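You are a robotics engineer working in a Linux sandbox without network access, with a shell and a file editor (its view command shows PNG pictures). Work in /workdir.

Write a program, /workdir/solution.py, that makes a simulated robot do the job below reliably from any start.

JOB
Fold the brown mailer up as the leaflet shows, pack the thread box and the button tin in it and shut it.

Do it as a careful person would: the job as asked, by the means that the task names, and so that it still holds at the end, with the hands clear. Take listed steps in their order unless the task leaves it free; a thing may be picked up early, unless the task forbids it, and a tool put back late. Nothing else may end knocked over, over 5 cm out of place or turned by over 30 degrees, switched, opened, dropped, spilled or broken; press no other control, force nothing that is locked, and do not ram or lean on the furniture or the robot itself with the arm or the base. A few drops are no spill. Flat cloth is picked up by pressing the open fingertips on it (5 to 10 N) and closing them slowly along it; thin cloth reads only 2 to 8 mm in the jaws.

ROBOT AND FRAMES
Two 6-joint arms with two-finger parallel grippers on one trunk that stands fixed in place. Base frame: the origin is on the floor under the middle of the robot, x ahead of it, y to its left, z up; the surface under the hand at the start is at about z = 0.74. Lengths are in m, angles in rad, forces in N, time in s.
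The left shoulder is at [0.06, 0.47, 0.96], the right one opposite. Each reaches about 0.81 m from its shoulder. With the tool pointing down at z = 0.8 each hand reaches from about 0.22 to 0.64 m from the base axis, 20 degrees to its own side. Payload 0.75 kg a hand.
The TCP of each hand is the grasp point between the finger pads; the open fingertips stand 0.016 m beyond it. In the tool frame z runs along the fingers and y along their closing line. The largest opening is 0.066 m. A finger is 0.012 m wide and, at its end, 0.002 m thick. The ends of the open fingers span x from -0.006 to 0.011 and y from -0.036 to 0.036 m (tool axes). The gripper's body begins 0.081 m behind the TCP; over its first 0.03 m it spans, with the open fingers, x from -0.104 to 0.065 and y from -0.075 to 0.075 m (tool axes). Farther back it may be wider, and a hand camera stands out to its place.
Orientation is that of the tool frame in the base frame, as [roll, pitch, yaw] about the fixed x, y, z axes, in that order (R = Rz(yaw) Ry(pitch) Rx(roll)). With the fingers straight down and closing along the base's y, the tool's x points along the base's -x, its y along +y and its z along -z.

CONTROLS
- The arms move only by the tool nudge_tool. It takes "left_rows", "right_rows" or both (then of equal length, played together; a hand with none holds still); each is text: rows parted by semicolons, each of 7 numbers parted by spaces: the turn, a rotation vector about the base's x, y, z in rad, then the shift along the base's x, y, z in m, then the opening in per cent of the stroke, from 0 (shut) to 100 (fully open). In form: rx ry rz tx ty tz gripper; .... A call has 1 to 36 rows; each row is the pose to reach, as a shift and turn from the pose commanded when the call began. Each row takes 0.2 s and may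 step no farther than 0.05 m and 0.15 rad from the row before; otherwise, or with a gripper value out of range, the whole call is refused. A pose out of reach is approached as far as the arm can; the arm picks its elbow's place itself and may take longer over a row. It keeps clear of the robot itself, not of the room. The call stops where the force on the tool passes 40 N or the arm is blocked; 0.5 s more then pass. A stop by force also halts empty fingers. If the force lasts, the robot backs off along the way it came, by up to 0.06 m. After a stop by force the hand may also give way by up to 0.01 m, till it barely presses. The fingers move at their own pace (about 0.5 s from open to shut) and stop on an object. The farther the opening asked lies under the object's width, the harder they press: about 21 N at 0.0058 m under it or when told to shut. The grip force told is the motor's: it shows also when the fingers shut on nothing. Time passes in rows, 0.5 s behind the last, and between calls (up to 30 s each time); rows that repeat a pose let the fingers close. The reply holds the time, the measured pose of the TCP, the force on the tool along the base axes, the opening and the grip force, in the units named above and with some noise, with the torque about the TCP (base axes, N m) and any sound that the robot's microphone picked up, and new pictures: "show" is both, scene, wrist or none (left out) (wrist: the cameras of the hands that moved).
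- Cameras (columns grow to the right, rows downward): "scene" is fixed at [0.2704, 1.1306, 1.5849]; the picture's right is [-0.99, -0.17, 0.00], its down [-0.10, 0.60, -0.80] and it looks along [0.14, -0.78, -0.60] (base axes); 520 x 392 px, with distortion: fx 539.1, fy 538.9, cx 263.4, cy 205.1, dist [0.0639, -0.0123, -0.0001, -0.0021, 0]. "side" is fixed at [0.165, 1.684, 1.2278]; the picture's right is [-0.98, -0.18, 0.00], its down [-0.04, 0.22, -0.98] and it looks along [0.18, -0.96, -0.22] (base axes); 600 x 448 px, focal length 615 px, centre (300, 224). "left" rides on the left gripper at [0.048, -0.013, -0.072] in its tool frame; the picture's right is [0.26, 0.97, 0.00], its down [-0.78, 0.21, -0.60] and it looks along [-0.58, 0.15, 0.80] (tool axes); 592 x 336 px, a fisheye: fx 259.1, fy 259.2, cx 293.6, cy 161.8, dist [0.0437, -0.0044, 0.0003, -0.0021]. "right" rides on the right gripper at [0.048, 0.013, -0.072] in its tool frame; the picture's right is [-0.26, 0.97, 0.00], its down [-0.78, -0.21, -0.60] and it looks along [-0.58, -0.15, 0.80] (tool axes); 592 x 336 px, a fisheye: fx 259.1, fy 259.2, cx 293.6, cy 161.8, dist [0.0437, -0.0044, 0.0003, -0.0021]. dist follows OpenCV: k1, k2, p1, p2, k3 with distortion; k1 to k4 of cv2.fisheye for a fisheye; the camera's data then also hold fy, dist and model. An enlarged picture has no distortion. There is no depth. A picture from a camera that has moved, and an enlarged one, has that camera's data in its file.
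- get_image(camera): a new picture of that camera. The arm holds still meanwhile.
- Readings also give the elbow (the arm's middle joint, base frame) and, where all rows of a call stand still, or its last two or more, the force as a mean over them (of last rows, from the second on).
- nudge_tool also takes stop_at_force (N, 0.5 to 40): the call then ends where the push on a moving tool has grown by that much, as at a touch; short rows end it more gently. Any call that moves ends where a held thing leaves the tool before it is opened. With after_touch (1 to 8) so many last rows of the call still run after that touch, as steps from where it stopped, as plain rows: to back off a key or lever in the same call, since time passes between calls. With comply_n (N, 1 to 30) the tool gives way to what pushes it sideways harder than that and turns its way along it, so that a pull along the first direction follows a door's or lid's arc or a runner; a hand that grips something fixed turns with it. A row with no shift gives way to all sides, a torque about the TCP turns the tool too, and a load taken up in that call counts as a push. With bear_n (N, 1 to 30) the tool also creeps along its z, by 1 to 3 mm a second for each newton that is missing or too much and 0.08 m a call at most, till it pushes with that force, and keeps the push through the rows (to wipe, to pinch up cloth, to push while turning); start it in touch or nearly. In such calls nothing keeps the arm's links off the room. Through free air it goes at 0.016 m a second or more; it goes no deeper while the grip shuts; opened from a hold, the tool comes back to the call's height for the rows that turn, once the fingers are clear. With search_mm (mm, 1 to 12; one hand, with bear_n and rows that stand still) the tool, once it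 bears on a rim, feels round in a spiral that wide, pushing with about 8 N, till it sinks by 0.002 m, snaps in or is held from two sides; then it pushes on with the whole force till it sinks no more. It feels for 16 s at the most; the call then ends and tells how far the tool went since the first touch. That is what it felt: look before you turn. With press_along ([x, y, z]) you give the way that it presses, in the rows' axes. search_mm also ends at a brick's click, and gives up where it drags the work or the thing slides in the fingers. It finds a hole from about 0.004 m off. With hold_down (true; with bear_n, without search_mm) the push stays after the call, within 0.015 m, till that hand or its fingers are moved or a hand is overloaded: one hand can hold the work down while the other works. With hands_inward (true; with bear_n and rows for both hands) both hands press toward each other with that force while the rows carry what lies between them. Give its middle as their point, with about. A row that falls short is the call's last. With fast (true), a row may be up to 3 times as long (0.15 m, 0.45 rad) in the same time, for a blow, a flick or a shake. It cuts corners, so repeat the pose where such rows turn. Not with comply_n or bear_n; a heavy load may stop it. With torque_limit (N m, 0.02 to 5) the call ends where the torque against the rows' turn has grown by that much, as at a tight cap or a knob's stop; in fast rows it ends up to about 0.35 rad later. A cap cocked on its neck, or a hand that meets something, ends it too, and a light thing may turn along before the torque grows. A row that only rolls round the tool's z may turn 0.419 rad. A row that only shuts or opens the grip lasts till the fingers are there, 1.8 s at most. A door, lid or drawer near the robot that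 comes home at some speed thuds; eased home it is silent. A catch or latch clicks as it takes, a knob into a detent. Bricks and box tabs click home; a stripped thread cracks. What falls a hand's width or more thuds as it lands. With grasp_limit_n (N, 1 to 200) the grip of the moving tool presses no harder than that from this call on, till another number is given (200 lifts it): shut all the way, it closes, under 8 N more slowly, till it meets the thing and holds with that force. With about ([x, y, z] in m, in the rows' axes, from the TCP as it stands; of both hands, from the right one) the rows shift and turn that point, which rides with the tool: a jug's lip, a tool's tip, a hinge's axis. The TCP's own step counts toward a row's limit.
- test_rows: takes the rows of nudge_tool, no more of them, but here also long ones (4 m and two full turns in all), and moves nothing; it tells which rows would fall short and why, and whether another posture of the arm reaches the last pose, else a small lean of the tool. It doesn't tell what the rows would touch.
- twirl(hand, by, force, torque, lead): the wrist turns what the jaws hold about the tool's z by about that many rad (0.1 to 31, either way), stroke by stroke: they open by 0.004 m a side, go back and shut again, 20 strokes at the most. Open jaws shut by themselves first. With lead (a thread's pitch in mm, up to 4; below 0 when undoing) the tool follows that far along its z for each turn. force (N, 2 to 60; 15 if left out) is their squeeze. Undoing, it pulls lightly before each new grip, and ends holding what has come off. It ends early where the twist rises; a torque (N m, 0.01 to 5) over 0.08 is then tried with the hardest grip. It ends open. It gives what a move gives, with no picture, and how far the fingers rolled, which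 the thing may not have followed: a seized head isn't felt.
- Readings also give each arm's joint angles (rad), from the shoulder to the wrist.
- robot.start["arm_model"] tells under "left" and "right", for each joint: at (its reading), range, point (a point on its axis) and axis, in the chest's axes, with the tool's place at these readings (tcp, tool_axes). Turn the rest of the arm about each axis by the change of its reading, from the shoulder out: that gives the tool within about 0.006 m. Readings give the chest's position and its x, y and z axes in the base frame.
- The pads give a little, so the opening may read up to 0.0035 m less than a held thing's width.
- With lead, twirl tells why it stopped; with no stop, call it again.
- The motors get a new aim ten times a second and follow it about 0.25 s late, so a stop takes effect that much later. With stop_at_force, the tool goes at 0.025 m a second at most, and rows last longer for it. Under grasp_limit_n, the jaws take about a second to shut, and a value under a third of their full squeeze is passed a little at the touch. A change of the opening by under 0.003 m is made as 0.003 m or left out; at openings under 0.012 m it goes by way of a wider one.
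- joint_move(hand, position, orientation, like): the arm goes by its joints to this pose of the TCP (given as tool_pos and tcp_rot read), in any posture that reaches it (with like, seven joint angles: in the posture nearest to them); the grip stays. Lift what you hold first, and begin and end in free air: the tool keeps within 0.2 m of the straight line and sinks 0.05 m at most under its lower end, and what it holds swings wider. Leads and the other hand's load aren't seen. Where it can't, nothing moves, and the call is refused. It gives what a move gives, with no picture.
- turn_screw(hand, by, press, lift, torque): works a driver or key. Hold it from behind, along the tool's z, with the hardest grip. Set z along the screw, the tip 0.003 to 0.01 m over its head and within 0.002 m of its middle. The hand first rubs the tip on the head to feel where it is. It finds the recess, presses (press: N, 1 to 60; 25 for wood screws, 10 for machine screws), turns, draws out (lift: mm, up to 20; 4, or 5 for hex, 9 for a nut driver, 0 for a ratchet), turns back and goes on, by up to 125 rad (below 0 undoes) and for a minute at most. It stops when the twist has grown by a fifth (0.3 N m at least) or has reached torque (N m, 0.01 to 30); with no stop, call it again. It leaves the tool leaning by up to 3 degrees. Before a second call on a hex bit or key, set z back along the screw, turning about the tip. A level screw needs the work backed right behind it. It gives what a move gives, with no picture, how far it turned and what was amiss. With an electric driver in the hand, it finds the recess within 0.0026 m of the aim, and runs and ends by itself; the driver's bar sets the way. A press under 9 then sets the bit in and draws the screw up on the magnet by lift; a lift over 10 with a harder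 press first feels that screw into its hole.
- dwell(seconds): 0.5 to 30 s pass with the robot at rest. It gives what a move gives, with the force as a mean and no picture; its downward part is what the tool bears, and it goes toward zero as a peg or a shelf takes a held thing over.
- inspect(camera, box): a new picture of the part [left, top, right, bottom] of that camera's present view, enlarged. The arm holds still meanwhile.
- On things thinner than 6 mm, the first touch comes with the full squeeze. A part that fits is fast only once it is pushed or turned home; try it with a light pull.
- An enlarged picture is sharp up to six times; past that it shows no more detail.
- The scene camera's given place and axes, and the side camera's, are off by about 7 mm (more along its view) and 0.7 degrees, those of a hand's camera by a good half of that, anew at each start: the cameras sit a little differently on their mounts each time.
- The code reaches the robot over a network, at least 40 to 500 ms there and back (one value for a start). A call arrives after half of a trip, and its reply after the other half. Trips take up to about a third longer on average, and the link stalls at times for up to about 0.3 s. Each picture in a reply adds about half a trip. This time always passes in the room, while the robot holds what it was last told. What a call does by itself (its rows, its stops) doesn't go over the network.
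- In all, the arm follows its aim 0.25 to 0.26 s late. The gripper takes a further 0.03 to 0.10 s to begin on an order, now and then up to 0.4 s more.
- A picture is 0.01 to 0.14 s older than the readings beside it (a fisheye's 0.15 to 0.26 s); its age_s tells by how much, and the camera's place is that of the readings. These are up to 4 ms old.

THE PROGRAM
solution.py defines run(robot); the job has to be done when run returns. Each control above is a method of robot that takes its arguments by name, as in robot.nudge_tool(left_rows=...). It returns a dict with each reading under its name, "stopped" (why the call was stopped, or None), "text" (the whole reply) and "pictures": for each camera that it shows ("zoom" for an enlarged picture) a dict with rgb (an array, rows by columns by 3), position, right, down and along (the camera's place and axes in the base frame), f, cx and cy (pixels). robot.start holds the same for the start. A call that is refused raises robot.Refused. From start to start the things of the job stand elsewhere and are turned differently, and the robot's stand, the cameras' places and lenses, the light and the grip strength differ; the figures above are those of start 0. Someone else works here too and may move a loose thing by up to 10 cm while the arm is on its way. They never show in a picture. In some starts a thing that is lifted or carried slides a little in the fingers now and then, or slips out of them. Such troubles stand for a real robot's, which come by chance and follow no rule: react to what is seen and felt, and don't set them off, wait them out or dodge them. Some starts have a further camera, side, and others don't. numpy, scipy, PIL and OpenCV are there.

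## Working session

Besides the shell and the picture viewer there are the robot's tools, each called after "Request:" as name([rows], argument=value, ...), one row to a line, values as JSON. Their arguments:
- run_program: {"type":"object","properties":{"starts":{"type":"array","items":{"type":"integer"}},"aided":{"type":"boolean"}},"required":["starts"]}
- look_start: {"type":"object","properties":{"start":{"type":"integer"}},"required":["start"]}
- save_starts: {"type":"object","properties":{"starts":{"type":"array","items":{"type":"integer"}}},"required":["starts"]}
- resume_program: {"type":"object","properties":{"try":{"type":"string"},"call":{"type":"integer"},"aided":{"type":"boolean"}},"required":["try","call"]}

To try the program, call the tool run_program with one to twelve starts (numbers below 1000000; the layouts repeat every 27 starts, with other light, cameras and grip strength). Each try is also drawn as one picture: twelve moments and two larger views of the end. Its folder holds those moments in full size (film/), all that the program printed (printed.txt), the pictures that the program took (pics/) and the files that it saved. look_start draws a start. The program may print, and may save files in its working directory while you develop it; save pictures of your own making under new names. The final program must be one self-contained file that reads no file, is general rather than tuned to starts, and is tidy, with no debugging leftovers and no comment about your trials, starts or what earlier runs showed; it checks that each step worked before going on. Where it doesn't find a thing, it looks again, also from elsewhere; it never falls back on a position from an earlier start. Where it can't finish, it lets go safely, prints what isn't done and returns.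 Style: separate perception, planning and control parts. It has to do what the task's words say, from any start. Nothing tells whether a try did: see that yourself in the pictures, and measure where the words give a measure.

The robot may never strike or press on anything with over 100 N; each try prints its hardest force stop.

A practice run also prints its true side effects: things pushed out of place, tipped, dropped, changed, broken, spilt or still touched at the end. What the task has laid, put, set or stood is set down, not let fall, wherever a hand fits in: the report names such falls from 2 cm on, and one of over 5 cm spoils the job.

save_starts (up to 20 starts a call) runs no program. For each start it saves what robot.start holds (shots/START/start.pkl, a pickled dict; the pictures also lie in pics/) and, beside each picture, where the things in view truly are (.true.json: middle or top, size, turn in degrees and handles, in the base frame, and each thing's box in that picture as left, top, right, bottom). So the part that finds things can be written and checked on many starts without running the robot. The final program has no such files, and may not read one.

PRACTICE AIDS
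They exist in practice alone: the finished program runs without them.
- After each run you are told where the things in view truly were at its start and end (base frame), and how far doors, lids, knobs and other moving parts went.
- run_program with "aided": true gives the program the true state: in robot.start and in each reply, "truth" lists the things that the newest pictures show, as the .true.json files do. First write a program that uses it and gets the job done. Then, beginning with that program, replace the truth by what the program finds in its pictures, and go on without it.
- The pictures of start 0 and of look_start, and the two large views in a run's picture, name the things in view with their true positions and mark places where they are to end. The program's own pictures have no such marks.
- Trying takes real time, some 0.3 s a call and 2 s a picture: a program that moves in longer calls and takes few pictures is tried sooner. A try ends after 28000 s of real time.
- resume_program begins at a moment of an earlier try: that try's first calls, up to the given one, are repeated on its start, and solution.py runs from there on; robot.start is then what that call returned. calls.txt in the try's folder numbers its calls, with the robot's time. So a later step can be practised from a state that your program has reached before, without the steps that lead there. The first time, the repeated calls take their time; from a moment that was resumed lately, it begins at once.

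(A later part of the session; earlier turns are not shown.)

```bash
cd /workdir && ls && diff -r src src_bak17b && echo same && wc -l src/*.py && cat src/g_job.py
```

```text
a1.txt
a2.txt
an1.py
an2.py
an3.py
att.py
blank.py
build.py
cal1.pkl
dev.py
dry.py
e1.py
e2.py
e3.py
e4.py
e5.py
e6.py
e7.py
e8.py
ed.py
ev.py
ev2.py
ev_base.pkl
ev_c17.out
ev_c17.pkl
ev_c17b.pkl
ev_g1.pkl
exp.py
exp2.py
exp_back.py
exp_bend.py
exp_cut.py
exp_inj.py
exp_pack.py
exp_r.py
exp_w.py
fing.py
fl.pkl
fl.py
fl2.py
gd.py
geo.py
kin.py
lay.py
lg.py
lg2.py
lib0.py
lint.py
load.py
mont.py
mont2.py
mont3.py
ob.py
old
pics
probe.py
raw.py
runs
scan.py
sheet.py
shots
sim.py
solution.py
solution_089.py
src
src_bak11
src_bak12
src_bak13
src_bak13b
src_bak14
src_bak15
src_bak15b
src_bak17a
src_bak17b
start0
sy.py
t.py
t_608.py
t_c.py
t_drag.py
t_ear.py
t_entry.py
t_f.py
t_ff.py
t_lock.py
t_plat.py
t_st.py
t_stops.py
t_tmp.py
t_w.py
t_w2.py
te.py
te2.py
tools.py
trk.py
trk1.py
trk2.py
v
wp.py
same
    92 src/a_geometry.py
   279 src/b_models.py
   432 src/c_perception.py
   248 src/d_planning.py
   279 src/e_control.py
   473 src/f_skills.py
   357 src/g_job.py
  2160 total

# ---------------------------------------------------------------- the job

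# `changed` names the creases and goods to look at after `act`, `place` numbers one of the
# work places, and `needs` holds the earlier steps that are checked again before another try.
Step = namedtuple("Step", "purpose act changed done place holder hold_kind needs", defaults=(None, None, None, ()))


def linked(*steps):
    """The steps, with the last one depending on the others."""
    return [*steps[:-1], steps[-1]._replace(needs=steps[:-1])]


class Job:
    """Decides what to do next from what it sees, and checks each step."""

    def __init__(self, robot):
        self.arms = Arms(robot)
        self.mailer = Mailer(None)
        self.skills = Skills(self.arms, self.mailer)
        self.goods = [Good("thread box", (80, 46, 18), "red", False), Good("button tin", (53, 53, 17), "blue", True)]
        self.places, self.table_edge = None, None
        self.holder, self.hold_kind = None, None
        self.tab_heard = False

    # Looking

    def survey(self):
        """Find the blank, and calibrate arms and cameras on it."""
        arms, mailer = self.arms, self.mailer
        for side, hand in arms.hands.items():
            found = find_mount(Picture(arms.robot.start["pictures"][side]), hand.mount)
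            if found is not None:
                hand.seen_mount, hand.mount_weight = found
            hand.mount = hand.seen_mount
            arms.anchor(hand)
        arms.play({hand: hand.swing([hand.joints_for(rest_pose(hand))]) for hand in arms.hands.values()})
        for _ in range(3):
            before = arms.look_over_scene()
            pictures = [before] + [arms.look(hand) for hand in arms.hands.values()]
            mailer.frame = search_blank(pictures, (0.35, 0.1), 0.25, np.radians(np.arange(-60, 61, 4)))
            views = {hand: self.view_blank(hand) for hand in arms.hands.values()}
            if min(map(len, views.values())) >= 3 and not blank_has_moved(before, arms.look_over_scene(), mailer):
                mailer.frame = calibrate(views, mailer.frame)
                self.table_edge = find_table_edge([arms.look(hand) for hand in arms.hands.values()])
                self.places = work_places(self.table_edge, mailer.frame[2, 3])
                return
        raise Failure("the flat mailer is not to be seen")

    def view_blank(self, hand):
        """A hand's views of the blank from several postures."""
        views, frame = [], self.mailer.frame
        for tip in survey_poses(hand, frame):
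            with suppress(Failure):
                self.skills.travel(hand, tip)
            picture = self.arms.look(hand)
            yaws = rotvec(frame[:3, :3])[2] + np.radians(np.arange(-9, 10, 3))
            fit = fit_blank(picture, search_blank([picture], frame[:2, 3], 0.05, yaws))
            if fit is not None:
                views.append((hand.joints.copy(), *fit))
        self.skills.park(hand)
        return views

    def observe(self, *changed):
        """Measure the mailer's place, and the named creases and goods, with the free hands' cameras.
        While in doubt, look again from elsewhere."""
        if all(hand is self.holder or len(hand.load) for hand in self.arms.hands.values()):
            self.release()
        hands = [hand for hand in self.arms.hands.values() if hand is not self.holder and not len(hand.load)]
        pictures = []
        for enough, *tips in zip((GOOD_FIT, GOOD_FIT, LEAST_FIT), *(watch_poses(hand, self.mailer) for hand in hands)):
            for hand, tip in zip(hands, tips):
                self.skills.travel(hand, tip, 66)
            pictures += [self.arms.look(hand).cut_off(self.table_edge) for hand in hands]
            if self.measure(pictures, changed, enough):
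                break
        else:
            raise Failure("the mailer is not to be made out")
        for good in self.goods:
            if good.name in changed:
                self.note(good, pictures)

    def measure(self, pictures, changed, enough):
        seen, fit = track(pictures, self.mailer, changed)
        if seen.fixed != self.mailer.fixed and not self.tab_heard:  # then the side must be plainly seen to hold
            enough = GOOD_FIT
        if fit > enough:
            self.mailer.frame, self.mailer.angles, self.mailer.fixed = seen.frame, seen.angles, seen.fixed
        return fit > enough

    def note(self, good, pictures):
        """Note where the pictures show a good; returns the share of its outline that they show."""
        frame, share = max((locate(picture, good, self.table_edge) for picture in pictures), key=lambda fit: fit[1])
        good.frame = frame if share > 0.3 else None
        return share

    def sees(self, good):
        return self.note(good, [self.arms.look(self.arms.right)]) > 0.6

    def find(self, good):
        """Look for a good where it was last seen or where the scene camera shows it, then all over the table."""
        guesses = good.frame, locate(self.arms.look_over_scene(), good, self.table_edge)[0]
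        for spot in [frame[:3, 3] for frame in guesses if frame is not None] + search_spots(self.mailer):
            for _ in range(2):
                self.skills.travel(self.arms.right, look_down_pose(self.arms.right, spot), 66)
                if self.sees(good) or self.is_packed(good):
                    return
                if good.frame is None:
                    break
                spot = good.frame[:3, 3]
        raise Failure(f"the {good.name} is not to be found")

    def place_in_mailer(self, good):
        return np.full(3, np.inf) if good.frame is None else apply(inverse(self.mailer.frame), good.frame[:3, 3]) / MM

    def is_packed(self, good):
        return (np.abs(self.place_in_mailer(good)[:2]) < (36, 66)).all()

    # Holding and placing the mailer

    def release(self):
        if self.holder is not None:
            hand, self.holder = self.holder, None
            self.skills.let_go(hand)

    def take_hold(self, hand, kind):
        self.release()
        getattr(self.skills, f"hold_{kind}")(hand)
        self.holder, self.hold_kind = hand, kind

    def hold(self, hand, kind, place=None):
        """Take hold of the mailer, slide it to the place if one is given, and check it."""
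        if (self.holder, self.hold_kind) != (hand, kind):
            self.free_hands()
            self.take_hold(hand, kind)
        if place is not None:
            self.skills.slide(hand, place)
        expected = self.mailer.frame
        self.observe()
        if not lies_at(self.mailer, expected, 0.014, 8):
            self.free_hands()

    def free_hands(self):
        if self.holder is not None:
            self.release()
            self.observe()

    def bring(self, place, hand):
        """Move the mailer to a place, with this hand if it can."""
        if self.mailer.angles["front"] < 60:
            self.free_hands()
            self.skills.drag(place)
            self.observe()
        else:
            hands = [hand for hand in (hand, self.arms.other(hand)) if not len(hand.load)]
            self.hold(*choose_slide(hands, self.mailer, place), place)

    def prepare(self, place, holder, kind, exactly=False):
        """Have the mailer lie at a place, held by that hand in that way."""
        if exactly and not lies_at(self.mailer, place, 0.008, 3):
            self.bring(place, holder or self.arms.left)
        for _ in range(6):
            held = (self.holder, self.hold_kind) == (holder, kind)
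            if not lies_at(self.mailer, place, 0.02, 8) or (kind == "front" and not held):
                self.bring(place, holder or self.arms.left)
            elif holder is None:
                return self.free_hands()
            elif not held:
                self.hold(holder, kind)
            else:
                return
        raise Failure("the mailer does not stay in its place")

    def withdraw(self):
        """Draw both hands back, the one that holds the mailer last."""
        hands, self.holder = sorted(self.arms.hands.values(), key=lambda hand: hand is self.holder), None
        for hand in hands:
            self.skills.withdraw(hand)

    def recover(self, changed):
        """After a try that went wrong, draw both hands back and see how things stand."""
        self.withdraw()
        for _ in range(2):  # the mailer may still move between the first looks
            with suppress(Failure):
                return self.observe(*changed, "front", "back")
        self.observe(*changed, *CREASES)

    # Steps

    def lift_back(self):
        self.skills.slip_under_lid(self.arms.left)
        self.take_hold(self.arms.right, "floor")
        self.skills.lift_back(self.arms.left)

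    def raise_side(self, hand):
        if self.mailer.angles[f"{hand.side} wing"] > 3.5 and "back" in self.mailer.fixed:
            self.skills.lay_wing_back(hand)
        self.skills.raise_side(hand)

    def roll_side(self, hand):
        """Roll a side in till its tab clicks. It can only do so while the back wall stands upright."""
        arms, skills, other = self.arms, self.skills, self.arms.other(hand)
        if self.mailer.angles["back"] < 86:
            skills.nudge_back(hand)
            self.observe("back")
            if self.mailer.angles["back"] < 83:
                self.hold(other, "ear")
        clicks, panels = arms.clicks, [f"{hand.side} {panel}" for panel in ("outer", "top", "inner")]
        (skills.catch_side if self.mailer.is_rolled(hand.side) else skills.push_side_over)(hand)
        self.mailer.angles.update(zip(panels, (52, 45, 66)))  # where the side springs back to unless it holds
        clamp = [partial(skills.squeeze_side, hand), partial(skills.stroke_side, hand), partial(arms.wait, 2)]
        again = [partial(skills.loosen_side, hand), *clamp]
        by_ear = [self.release, partial(self.take_hold, other, "ear")]
        try:
            for move in clamp + ([] if self.holder and self.hold_kind == "ear" else by_ear) + 2 * again:
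                move()
                if arms.clicks > clicks:
                    skills.let_go(hand)
                    return skills.press_side(hand)
        finally:
            self.tab_heard = arms.clicks > clicks
            if not self.tab_heard:
                skills.loosen_side(hand, leave=True)

    def fetch(self, good):
        """Pick a good up; if the mailer stands too near it, the other hand takes that aside meanwhile."""
        hand = self.arms.right
        if max(grasp_ease(hand, self.mailer, grasp) for grasp in grasps_of(good)) < 0.08:
            self.hold(self.arms.left, "front", self.places[1])
        self.skills.travel(hand, shifted(choose_grasp(hand, good, self.mailer), 0.08 * UP), 66)
        if not self.sees(good):
            self.find(good)
        self.skills.pick_up(hand, good)
        if self.holder is not None:
            self.skills.travel(hand, shifted(hand.goal, [0, -0.1, 0.03]))
            self.skills.slide(self.holder, self.places[2])

    def pack(self, good):
        hand = self.arms.right
        if not len(hand.load):
            self.find(good)
            if self.is_packed(good):
                return
            self.fetch(good)
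        self.observe()
        self.skills.put_in(hand, good)

    def fold_wing(self, hand):
        self.skills.fold_wing(hand)
        self.release()  # only the other hand's camera sees this wing

    def shut_lid(self):
        self.skills.park(self.arms.right)
        self.skills.shut_lid(self.arms.left)

    def press_lid(self):
        hand = self.arms.left
        self.skills.travel(hand, shifted(on_lid(self.mailer, self.mailer.angles["lid"], 5)[0], 0.02 * UP), 66)
        self.skills.press_lid(hand)

    def steps(self):
        """The job in the leaflet's order."""
        left, right, skills, (box, tin) = self.arms.left, self.arms.right, self.skills, self.goods

        def stands(name, least):
            return self.mailer.angles[name] > least

        def fold(purpose, act, changed, least, *setting):
            return Step(purpose, act, changed, partial(stands, changed[0], least), *setting)

        def ear(hand, end, holder):  # an ear that is not swept all the way springs back over the side
            name = f"{hand.side} {end} ear"
            return Step(f"fold the {name} in", partial(skills.fold_ear, hand, end), [name, "back"],
                        lambda: name in skills.swept_ears and stands(name, 64), 1, holder, "front")

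        def side(hand, holder, place):
            outer = f"{hand.side} outer"
            return linked(fold(f"raise the {hand.side} side", partial(self.raise_side, hand), [outer],
                               38, place, holder, "front"),
                          Step(f"roll the {hand.side} side in", partial(self.roll_side, hand), [outer],
                               lambda: outer in self.mailer.fixed, 2, holder, "front"))

        def pack(good):
            return Step(f"pack the {good.name}", partial(self.pack, good), [good.name], lambda: self.is_packed(good), 2)

        def flap(name, act, least, holder):  # the flaps of a lid that is half way down have gone in
            return Step(f"fold the {name} in", act, [name], lambda: stands(name, least) or stands("lid", 35),
                        2, holder, "side")

        *flaps, shut = linked(flap("left wing", partial(self.fold_wing, left), 82, right),
                              flap("tuck", partial(skills.fold_tuck, right), 45, left),
                              flap("right wing", partial(self.fold_wing, right), 82, left),
                              fold("shut the lid", self.shut_lid, ["lid", "tuck"], 66, 2))
        return [
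            *linked(fold("prise the front wall up", partial(skills.prise_front, left), ["front"], 10, 0, right, "flat"),
                    fold("fold the front wall", partial(skills.fold_front, left), ["front"], 66, 0, right, "flat")),
            *linked(fold("lift the back wall", self.lift_back, ["back", "left wing"], 28, 1, right, "front"),
                    fold("fold the back wall", partial(skills.fold_back, left), ["back", "lid"], 72, 1, right, "flat")),
            ear(left, "back", right),
            ear(left, "front", right),
            ear(right, "back", left),
            ear(right, "front", left),
            *side(right, left, 1),
            *side(left, right, 2),
            *linked(pack(box), Step(f"make room for the {tin.name}", partial(skills.push_left, right), [box.name],
                                    lambda: 33 < self.place_in_mailer(box)[1] < 66, 2)),
            pack(tin),
            *flaps,
            *linked(shut, Step("press the lid home", self.press_lid, ["lid", "tuck"],
                               lambda: stands("lid", 84) and stands("tuck", 74))),  # a flap left outside stands off
        ]

    def carry_out(self, step):
        """Try a step till it is seen to be done."""
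        trouble = "it did not hold"
        for attempt in range(4):
            if step.done():
                return
            try:
                for earlier in step.needs if attempt else ():
                    self.carry_out(earlier)
                if step.place is not None:
                    self.prepare(self.places[step.place], step.holder, step.hold_kind, attempt > 0)
                step.act()
                self.observe(*step.changed)
            except Failure as failure:
                trouble = failure
            else:
                if step.done():
                    return
            self.recover([name for each in (step, *step.needs) for name in each.changed])
        if not step.done():
            raise Failure(trouble)

    def clear_hands(self):
        """Set down what is carried, let go and get the hands clear."""
        self.withdraw()
        for hand in self.arms.hands.values():
            with suppress(Failure):
                if len(hand.load):
                    self.skills.put_back(hand)
                self.skills.park(hand)


def run(robot):
    job = Job(robot)
    steps = job.steps()
    try:
        job.survey()
        job.observe()
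        while steps:
            job.carry_out(steps[0])
            steps.pop(0)
        print("The mailer is folded, packed and shut.")
    except Exception as trouble:  # whatever went wrong, the hands have to let go
        print(f"Stopped: {trouble}. Not done: {'; '.join(step.purpose for step in steps)}.")
    job.clear_hands()
```

```bash
cd /workdir && cat src/f_skills.py
```

```text
# ---------------------------------------------------------------- control: the moves on the mailer
# Points are in mm and attitudes in degrees, in the mailer's frame.

class Skills:
    def __init__(self, arms, mailer):
        self.arms, self.mailer = arms, mailer
        self.last_grasp, self.wing_scale, self.swept_ears = None, dict.fromkeys(SIDES, 1.0), set()

    def travel(self, hand, tip, width=None):
        if width is not None:
            hand.grip = 100 * width * MM / OPENING
        self.arms.travel(hand, tip, self.mailer)

    def park(self, hand):
        self.travel(hand, rest_pose(hand))

    def follow(self, hand, stops, **options):
        """Go through pairs of a pose and an opening in mm."""
        self.arms.move(hand, *(tip for tip, _ in stops), widths=[width * MM for _, width in stops], **options)

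    # Holding the mailer

    def touch_down(self, hand, hold, force):
        """Bear on the flat card with the shut fingers; `hold` is a spot, a lean and a spin."""
        high, over, down = way_down(self.mailer, hold)
        self.travel(hand, high, 0)
        self.arms.move(hand, over)
        self.arms.settle(hand)
        self.arms.move(hand, down, speed=0.02)
        self.arms.press(hand, force / 2)
        self.arms.press(hand, force)

    def pinch(self, hand, force, *way):
        """Come down over a wall and take it by its faces."""
        self.travel(hand, drawn_back(way[0], 0.045), 32)
        self.arms.settle(hand)
        self.arms.move(hand, *way, speed=0.06)
        self.arms.set_grip(hand, 0, grasp_limit_n=force)
        if hand.width < 0.6 * MM:
            raise Failure("the fingers shut on nothing")

    def hold_flat(self, hand):
        self.touch_down(hand, flat_hold(hand, self.mailer), 13)

    def hold_floor(self, hand):
        self.touch_down(hand, ((18, -68), (-22, -37), 165), 13)

    def hold_front(self, hand):
        """Take the front wall, which sets it upright."""
        self.pinch(hand, 15, *(front_grasp(hand, self.mailer, angle) for angle in (self.mailer.angles["front"], 90)))
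        self.mailer.angles["front"] = 88

    def hold_side(self, hand):
        """Take a finished side wall and bear down on it."""
        self.pinch(hand, FULL_GRIP, side_grasp(hand, self.mailer))
        self.arms.press(hand, 12)

    def hold_ear(self, hand):
        """Take a back ear and bear down on it, which draws the back wall upright."""
        mailer, side, name = self.mailer, SIDES[hand.side], f"{hand.side} back ear"

        def grasp(angle):  # the ear turned a little outward leaves room for the other hand
            ear = mailer.moved_with(name, {"back": 90, name: 90}, {"back": angle, name: 78})
            return ear.tool((20, 84.8 * side, 28), (-32, 0), -180 * side)

        self.pinch(hand, FULL_GRIP, grasp(mailer.angles["back"]))
        hand.push = -12 * UP
        self.arms.move(hand, grasp(93), speed=0.01)
        mailer.angles["back"] = 89

    def let_go(self, hand):
        """Stop bearing down, open the fingers if they hold anything, and draw back."""
        arms = self.arms
        hand.push = np.zeros(3)
        if hand.width > 0.6 * MM:
            arms.play({hand: [hand.aim]})
            arms.set_grip(hand, max(hand.width + 4 * MM, 0.026))
        if hand.goal[2, 3] < TABLE_Z + 15 * MM:
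            arms.move(hand, shifted(hand.goal, 15 * MM * UP), speed=0.04)
        arms.move(hand, drawn_back(hand.goal, 0.055))

    def withdraw(self, hand):
        """Get a hand clear of the work from wherever it stands; it keeps a good that it carries."""
        try:
            if len(hand.load):
                self.arms.move(hand, shifted(hand.goal, 0.05 * UP), speed=0.05)
            elif hand.goal[2, 3] < TABLE_Z + 0.2:
                self.let_go(hand)
                self.arms.move(hand, drawn_back(hand.goal, 0.04))  # out from under a wing too
        except Failure:
            self.arms.anchor(hand)

    def drag(self, target):
        """Slide the flat blank along the table under the fingertips; it takes both hands to turn it."""
        arms, mailer = self.arms, self.mailer
        holds = drag_holds(arms.hands.values(), mailer, target)
        for hand in arms.hands.values():
            if hand in holds:
                self.touch_down(hand, holds[hand], 9)
            else:
                self.park(hand)
        ends = {hand: target @ inverse(mailer.frame) @ hand.goal for hand in holds}
        for hand, end in ends.items():
            way = (end - hand.goal)[:3, 3]
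            hand.push += 3 * way / max(np.linalg.norm(way), 0.02)
        arms.move_together(ends, 0.05)
        mailer.frame = target
        for hand in ends:
            self.let_go(hand)

    def slide(self, hand, target):
        """Slide the mailer to a place by the wall that the hand pinches, and bear down on it there."""
        arms, mailer = self.arms, self.mailer
        hand.push = np.zeros(3)
        arms.move(hand, target @ inverse(mailer.frame) @ hand.goal, speed=0.05)
        arms.settle(hand, UP)
        arms.press(hand, 10)
        mailer.frame = target

    def slip_under(self, hand, way, rise, tilt):
        """The other hand lifts and tilts the mailer by its front wall while this one slips a finger under the card."""
        arms, holder = self.arms, self.arms.other(hand)
        self.travel(hand, way[0], 66)
        arms.move(hand, way[1])
        arms.settle(hand)
        held, trim, holder.push = holder.goal, holder.trim, np.zeros(3)
        roll = self.mailer.frame[:3, 0] * SIDES[hand.side] * np.radians(tilt)
        arms.move(holder, shifted(turn_about(held[:3, 3], roll) @ held, rise * MM * UP), speed=0.03)
        arms.settle(holder)
        arms.move(hand, *way[2:], speed=0.05)
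        holder.trim = trim
        arms.move(holder, held, speed=0.03)
        arms.press(holder, 10)

    # Front and back wall

    def prise_front(self, hand):
        """Raise the flat front wall by its edge: one finger closes on the edge, the other bears
        on the floor behind the crease, and the hand turns about that one."""
        arms, mailer = self.arms, self.mailer
        near, far = -1, 1

        def tool(finger, u, z, turn):
            return mailer.tool((u, 24, z), (turn, 0), -90, finger * hand.width / 2 / MM)

        def height(finger):
            return apply(inverse(mailer.frame) @ hand.tip, [0, finger * hand.width / 2, 0])[2] / MM

        self.travel(hand, mailer.tool((-84, 24, 50), (-4, 0), -90), 66)
        arms.move(hand, tool(near, -117, 6.5, -4), speed=0.06)
        arms.settle(hand)
        arms.move(hand, tool(near, -117, -3, -4), speed=0.02)
        table = height(near)
        arms.move(hand, tool(near, -116, table + 0.5, -4), tool(near, -109.5, table + 0.5, -4), speed=0.015)
        arms.settle(hand, UP)
        lean, pivot = -2.4, table + 3
        for _ in range(4):
            hand.aim = hand.joints_for(tool(far, -43.5, pivot, lean))
            arms.press(hand, 11, far, 2 * mailer.frame[:3, 0])
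            pivot = height(far)
            step = pivot - height(near)
            if 2.3 < step < 3.3:
                break
            lean -= np.degrees((2.9 - step) * MM / OPENING)
        arms.set_grip(hand, 50 * MM, grasp_limit_n=5)
        if hand.width > 56 * MM:
            for rock in (0.7, 0):
                arms.play({hand: [hand.joints_for(tool(far, -43.5, pivot, lean + rock))] * 2})
            arms.move(hand, tool(far, -43.5, pivot, lean + 8), speed=0.015)
            lean = 40
            arms.move(hand, tool(far, -43.5, pivot, lean), speed=0.025)
            mailer.angles["front"] = 19
        hand.push = np.zeros(3)
        arms.move(hand, tool(far, -47, pivot + 15, lean), speed=0.06)
        hand.grip = 100.0
        arms.move(hand, tool(far, -55, pivot + 55, 0))

    def fold_front(self, hand):
        """Sweep the front wall far past the right angle at which it is to rest, and hold it till the crease sets."""
        def fingers(*way):
            return [self.mailer.tool((u, -32, z), (0, 21), -90, -33.3) for u, z in way]

        self.travel(hand, *fingers((-118, 60)), 66)
        self.arms.move(hand, *fingers((-118, 20)))
        self.arms.settle(hand)
        self.arms.move(hand, *fingers((-118, 6), (-108, 8), (-98, 22), (-85, 34), (-72, 42), (-55, 47), (-36, 45),
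                                      (-23, 36)), speed=0.04)
        self.arms.move(hand, *fingers((-13, 23)), speed=0.004)  # the ears' corners rub on the sides and give way slowly
        self.arms.wait(7)
        self.arms.move(hand, *fingers((-30, 42), (-55, 50), (-70, 55)), speed=0.05)
        self.arms.move(hand, *fingers((-70, 100)))
        self.mailer.angles.update({"front": 83, "left front ear": -8, "right front ear": -8})

    def slip_under_lid(self, hand):
        self.slip_under(hand, [self.mailer.tool((150, v, z), (0, 55), 0, 33.3)
                               for v, z in ((155, 45), (144, 7), (70, 5))], 36, 8)

    def lift_back(self, hand):
        """With a finger under the lid, raise it and the back wall half way."""
        def finger(angle, v, lean, spin):
            return self.mailer.tool(behind_back_wall(angle, 93, v, 2.5), lean, spin, 33.3)

        way = [finger(*stop) for stop in ((8, 64, (0, 55), 0), (15, 56, (0, 55), -5), (30, 55, (0, 55), -20),
                                          (50, 55, (0, 55), -40), (70, 55, (0, 55), -60), (85, 58, (8, 52), -78))]
        self.arms.move(hand, *way, speed=0.05)
        self.arms.wait(4)
        self.arms.move(hand, way[4], way[3], finger(28, 55, (0, 55), -25), finger(28, 150, (0, 55), -25))
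        self.mailer.angles["back"] = 42

    def fold_back(self, hand):
        """Push the raised back wall over by the lid, and hold it till the crease sets."""
        def fingers(*way):
            return [self.mailer.tool(behind_back_wall(angle, radius, v, 4), lean, spin)
                    for angle, radius, v, lean, spin in way]

        entry = (25, 95) if self.mailer.angles["back"] > 38 else (15, 125)  # well under the wing
        over = fingers((*entry, 50, (20, 55), -60), (55, 95, 50, (20, 55), -60), (75, 95, 50, (25, 50), -70),
                       (92, 93, 50, (28, 40), -80), (105, 90, 50, (25, 25), -90), (122, 87, 50, (15, 18), -90),
                       (135, 76, 45, (8, 15), -90))
        away = fingers((138, 56, 45, (8, 15), -90), (120, 72, 50, (15, 18), -90), (105, 85, 50, (25, 25), -90),
                       (80, 85, 50, (35, 35), -90), (65, 85, 50, (35, 40), -90), (65, 85, 150, (25, 35), -90))
        self.travel(hand, *fingers((*entry, 150, (20, 55), -60)), 0)
        self.arms.move(hand, *over, speed=0.09)
        self.arms.move(hand, *fingers((141, 62, 40, (5, 12), -90), (143, 52, 40, (0, 10), -90)), speed=0.04)
        for _ in range(5):  # the ears' corners now rub on the sides, and only give way to a steady push
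            hand.aim = hand.joints.copy()
            self.arms.press(hand, 13, aside=-8 * self.mailer.frame[:3, 0])
            self.arms.wait(2)
            if (hand.tip - self.mailer.frame)[2, 3] < 33 * MM:
                break
        self.arms.wait(5)
        hand.push = np.zeros(3)
        self.arms.move(hand, *away)
        self.mailer.angles.update({"back": 87, "left back ear": -16, "right back ear": -16})

    def nudge_back(self, hand):
        """Straddle a flat wing and push the back wall upright by the lid; let it come back gently."""
        finger = partial(astride_wing, hand, self.mailer)
        behind = 68 + 120 * np.tan(np.radians(90 - self.mailer.angles["back"]))
        self.travel(hand, finger(behind, 150), 66)
        self.arms.move(hand, finger(behind, 66))
        self.arms.move(hand, finger(44, 66), speed=0.04)
        self.arms.move(hand, finger(75, 66), speed=0.02)
        self.arms.move(hand, finger(90, 70), finger(90, 150))

    def lay_wing_back(self, hand):
        """Push a wing that stands a little forward out of the side's way."""
        finger = partial(astride_wing, hand, self.mailer)
        self.travel(hand, finger(85, 160), 66)
        self.arms.move(hand, finger(85, 112))
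        self.arms.settle(hand)
        self.arms.move(hand, finger(122, 112), speed=0.04)
        self.arms.move(hand, finger(95, 112), finger(95, 160))
        self.mailer.angles[f"{hand.side} wing"] = 0

    # Ears and sides

    def fold_ear(self, hand, end):
        """Push an ear round with the shut fingers, far past the right angle at which it is to rest."""
        arms, mailer, name = self.arms, self.mailer, f"{hand.side} {end} ear"
        beside = partial(beside_ear, hand, mailer, end)
        start, gap = np.clip(mailer.angles[name], -30, 0), 27 if end == "back" else 20
        self.travel(hand, beside(start, 70, gap), 0)
        arms.move(hand, beside(start, 38, gap))
        arms.settle(hand)
        arms.move(hand, *map(beside, (start, 10, 35, 60, 90, 120, 140, 158)), speed=0.06)
        arms.wait(3)
        self.swept_ears.add(name)
        arms.move(hand, beside(140), beside(115), beside(85), beside(75, 38, 10), speed=0.08)
        mailer.angles.update({name: 88, "back": min(mailer.angles["back"], 76)})
        arms.move(hand, drawn_back(hand.goal, 0.06))

    def raise_side(self, hand):
        """Slip one open finger under a side and swing it upright."""
        side = SIDES[hand.side]

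        def fingers(*way):
            spots = [radius * np.array([np.cos(np.radians(angle)), np.sin(np.radians(angle))]) for radius, angle in way]
            return [self.mailer.tool((-12, side * (88.2 + out), z), (0, 42 * side), 0, 33.3 * side) for out, z in spots]

        self.slip_under(hand, fingers((150, 16), (138, 6), (126, 5), (111, 4)), 18, 3.5)
        self.arms.move(hand, *fingers((105, 15), (98, 30), (95, 50), (92, 75), (88, 96)), speed=0.08)
        self.arms.wait(3)
        self.arms.move(hand, *fingers((92, 80), (110, 55), (150, 40)))
        self.mailer.angles[f"{hand.side} outer"] = 48

    def push_side_over(self, hand):
        """Push a raised side over its ears with the inner finger, and go down astride it."""
        finger = partial(astride_side, hand, self.mailer)
        self.travel(hand, *finger(200, 72, 66, 20))
        self.follow(hand, [finger(130, 85, 66, 12), finger(90, 92, 66, 5), finger(66, 97, 66), finger(54, 94, 66)],
                    speed=0.07)
        self.follow(hand, [finger(44, 78, 66), finger(42, 61, 66), finger(45, 46, 58), finger(54, 31, 42)], speed=0.04)

    def catch_side(self, hand):
        """Get astride a side that has sprung back: the outer finger sets it upright, then the inner one folds it."""
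        finger = partial(outside_side, hand, self.mailer)
        self.travel(hand, *finger(139, 75, 66, 1))
        self.follow(hand, [finger(137, 37, 66, 1)], speed=0.05, grasp_limit_n=FULL_GRIP)
        self.arms.settle(hand)
        self.follow(hand, [finger(119, 34, 66, 1), finger(106, 39, 66, 1), finger(96, 43, 62, 0.7),
                           finger(94, 43, 50, 0.3), finger(95, 42, 47, 0), finger(96, 31, 42, 0)], speed=0.03)

    def squeeze_side(self, hand):
        """Squeeze the two walls of a side together, from astride it."""
        finger = partial(astride_side, hand, self.mailer)
        self.follow(hand, [finger(60, 20, 32), finger(65, 11, 25, 0, -4)], speed=0.03)
        hand.grip = 0.0
        self.arms.move(hand, finger(80, 11.5, 9.5, 0, 3)[0], speed=0.012, grasp_limit_n=FULL_GRIP)

    def loosen_side(self, hand, leave=False):
        """Let a squeezed side spring half way back, and get astride it for another try or else leave it."""
        hand.push = np.zeros(3)
        onward = [(47, 58, 66), (70, 85, 66), (70, 110, 66)] if leave else [(54, 31, 42)]
        way = [astride_side(hand, self.mailer, *stop) for stop in ((62, 24, 30), (54, 33, 42), (45, 46, 58), *onward)]
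        self.follow(hand, way, speed=0.03, grasp_limit_n=FULL_GRIP)

    def stroke_side(self, hand):
        """Stroke a rolled side downward under a light grip, which draws its tab into the slot."""
        arms, side = self.arms, SIDES[hand.side]
        high, low = (self.mailer.tool((-10, side * 85, z), (-8, 0), -180 * side) for z in (32, 21))
        hand.push = np.zeros(3)
        arms.set_grip(hand, 0.014)
        arms.move(hand, high, speed=0.05)
        arms.set_grip(hand, 0, grasp_limit_n=14)
        hand.push = -16 * UP
        arms.move(hand, low, speed=0.01)

    def press_side(self, hand):
        """Press the top of a rolled side level, which sets its tab deep in the slot."""
        def over(z):
            return astride_side(hand, self.mailer, 82, z, 4)

        self.follow(hand, [over(72)], grasp_limit_n=FULL_GRIP)
        self.arms.settle(hand)
        self.follow(hand, [over(60)], speed=0.02)
        self.arms.press(hand, 10)
        self.arms.wait(3)
        hand.push = np.zeros(3)
        self.follow(hand, [over(100)])

    # Goods

    def pick_up(self, hand, good):
        arms, grasp = self.arms, choose_grasp(hand, good, self.mailer)
        self.travel(hand, shifted(grasp, 0.035 * UP), 66)
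        arms.settle(hand)
        arms.move(hand, grasp, speed=0.05)
        arms.set_grip(hand, good.size[1] + 4 * MM)
        arms.set_grip(hand, 0, grasp_limit_n=10)
        if not good.fills(hand.width):
            raise Failure(f"the fingers missed the {good.name}")
        hand.load, self.last_grasp = apply(inverse(grasp) @ good.frame, good.rims), grasp
        arms.move(hand, shifted(grasp, 0.05 * UP))

    def put_back(self, hand):
        """Set the held good down where it was picked up."""
        self.travel(hand, shifted(self.last_grasp, 0.05 * UP))
        self.arms.move(hand, self.last_grasp, speed=0.04)
        hand.load = NO_LOAD
        self.arms.set_grip(hand, OPENING)
        self.arms.move(hand, shifted(self.last_grasp, 0.06 * UP))

    def put_in(self, hand, good):
        """Set the held good down on the mailer's floor, right of its middle."""
        arms = self.arms

        def over(rise, u=0):
            return self.mailer.tool((u, -22, 8.5 + rise), (-17, -3), 180)

        def check_grip():
            if not len(hand.load):
                raise Failure(f"the {good.name} slipped from the fingers")

        check_grip()
        self.travel(hand, over(90, -22))
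        check_grip()
        for rise, speed in ((70, 0.1), (10, 0.07)):
            arms.move(hand, over(rise), speed=speed)
            arms.settle(hand)
            check_grip()
        arms.move(hand, over(-2), speed=0.02)
        arms.set_grip(hand, good.size[1] + 6 * MM)
        hand.load, good.frame = NO_LOAD, self.mailer.frame @ pose(position=(0, -22 * MM, CARD / 2))
        arms.move(hand, over(65))

    def push_left(self, hand):
        """Make room for the second good: the opening fingers slide the first one to the left."""
        def spot(v, z, roll):
            return self.mailer.tool((0, v, z), (-17, -roll), 180)

        self.travel(hand, spot(-52, 72, 0), 0)
        self.arms.move(hand, spot(-52, 9, 0))
        self.follow(hand, [(spot(-17, 9, 4), 66)], speed=0.025, grasp_limit_n=FULL_GRIP)
        self.follow(hand, [(spot(-22, 15, 4), 55), (spot(-22, 85, 6), 55)])

    # Lid

    def fold_wing(self, hand):
        """Sweep a wing round with one finger, then squeeze it toward the lid with both. Too far out the finger slips
        off, and too near the crease it only bends the lid; so it goes in stages that make up for the arm's give."""
        side, lid = SIDES[hand.side], self.mailer.moved_with("lid", {"back": 90}, self.mailer.angles)
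        scale = np.clip(self.wing_scale[hand.side], 0.7, 1.2)
        self.wing_scale[hand.side] = 0.88 * scale  # for another try

        def fingers(*way):
            return [(lid.tool((51.5 - ahead, side * (76.8 + outward), 113), (0, 60 * side), -90 * side,
                              -side * width / 2), width) for ahead, outward, width in way]

        bent = np.radians(np.clip(self.mailer.angles[f"{hand.side} wing"], -65, 0))  # how far it points backward
        behind, width = 50 * np.sin(bent) - 19, 50 - 14 * bent
        self.travel(hand, *fingers((behind - 1, 85, width))[0])
        self.follow(hand, fingers((behind, 38 * scale * np.cos(1.2 * bent), width)))
        self.arms.settle(hand)
        arc = [(38 * scale * np.sin(angle), 38 * scale * np.cos(angle), 50) for angle in np.arange(0, bent - 0.1, -0.4)]
        self.follow(hand, fingers(*arc[::-1]), speed=0.04, grasp_limit_n=FULL_GRIP)
        for k, (ahead, outward) in enumerate(((21, 34), (31, 26), (38, 15), (40, 3), (39, -8), (36, -18))):
            hand.push = -1.5 * lid.frame[:3, :3] @ unit(np.array([outward, side * ahead, 0]))
            self.follow(hand, fingers((ahead * scale, outward * scale, 40 * scale + 12)), speed=0.04)
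            if k and (hand.goal - hand.tip)[:3, 3] @ unit(hand.push) > 10 * MM:
                self.wing_scale[hand.side] = 1.12 * scale
                raise Failure(f"the {hand.side} wing does not give way")
            hand.correct(np.zeros(3))
        hand.push, gap = np.zeros(3), 20 * min(scale, 1)
        self.follow(hand, fingers((27.5, -25, 33), (gap - 3.5, -30.5, gap)), speed=0.025)
        self.arms.wait(8)
        self.follow(hand, fingers((31, -18, 38), (38, -4, 48), (39, 17, 50), (51, 55, 50)), speed=0.06)
        self.mailer.angles[f"{hand.side} wing"] = 87

    def fold_tuck(self, hand):
        """Pinch the tuck flap from the side and turn it about its crease."""
        arms, mailer = self.arms, self.mailer

        def grasp(angle):
            tuck = mailer.moved_with("tuck", {"back": 90}, {**mailer.angles, "tuck": angle})
            return tuck.tool((51.5, -55, 189), (0, -88), -90)

        now = mailer.angles["tuck"]
        self.pinch(hand, FULL_GRIP, grasp(now))
        arms.move(hand, *map(grasp, np.linspace(now, 110, 6)[1:]), speed=0.06)
        arms.wait(4)
        arms.move(hand, grasp(85), grasp(65), speed=0.08)
        mailer.angles["tuck"] = 61
        arms.set_grip(hand, 0.03)
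        arms.move(hand, drawn_back(hand.goal, 0.065))

    def shut_lid(self, hand):
        """Take lid and tuck flap across their corner, lead the flap in behind the front wall and press the lid down."""
        mailer = self.mailer

        def on_tuck(lid, tuck, width, rise=0):
            return mailer.tool(corner_spots(lid, tuck, 32)[0] + rise * UP, (15, 10), -90, -width / 2), width

        def on_both(lid, tuck):
            front, rear = corner_spots(lid, tuck)
            return mailer.tool((front + rear) / 2, (90 - lid - tuck / 2, 0), -90), np.linalg.norm(front - rear)

        self.travel(hand, *on_tuck(0, 60, 66, 30))
        self.arms.settle(hand)
        self.follow(hand, [on_tuck(0, 65, 66), on_tuck(6, 90, 60), on_tuck(14, 104, 48), on_both(22, 114)], speed=0.035)
        self.follow(hand, [on_both(35, 120), on_both(50, 120), on_both(60, 120), on_both(68, 118)], speed=0.035)
        self.follow(hand, [on_lid(mailer, 72, 28, 50), on_lid(mailer, 80, 15)], speed=0.03)
        self.press_lid(hand)

    def press_lid(self, hand):
        """Press the lid down with one finger, and hold it till its crease sets."""
        self.arms.move(hand, on_lid(self.mailer, 92, 5)[0], speed=0.03)
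        self.arms.press(hand, 6, 1)
        self.arms.wait(8)
        hand.push = np.zeros(3)
        self.arms.move(hand, shifted(hand.goal, 0.06 * UP), speed=0.04)
        self.mailer.angles.update(dict.fromkeys(("lid", "tuck", "left wing", "right wing"), 90))
```

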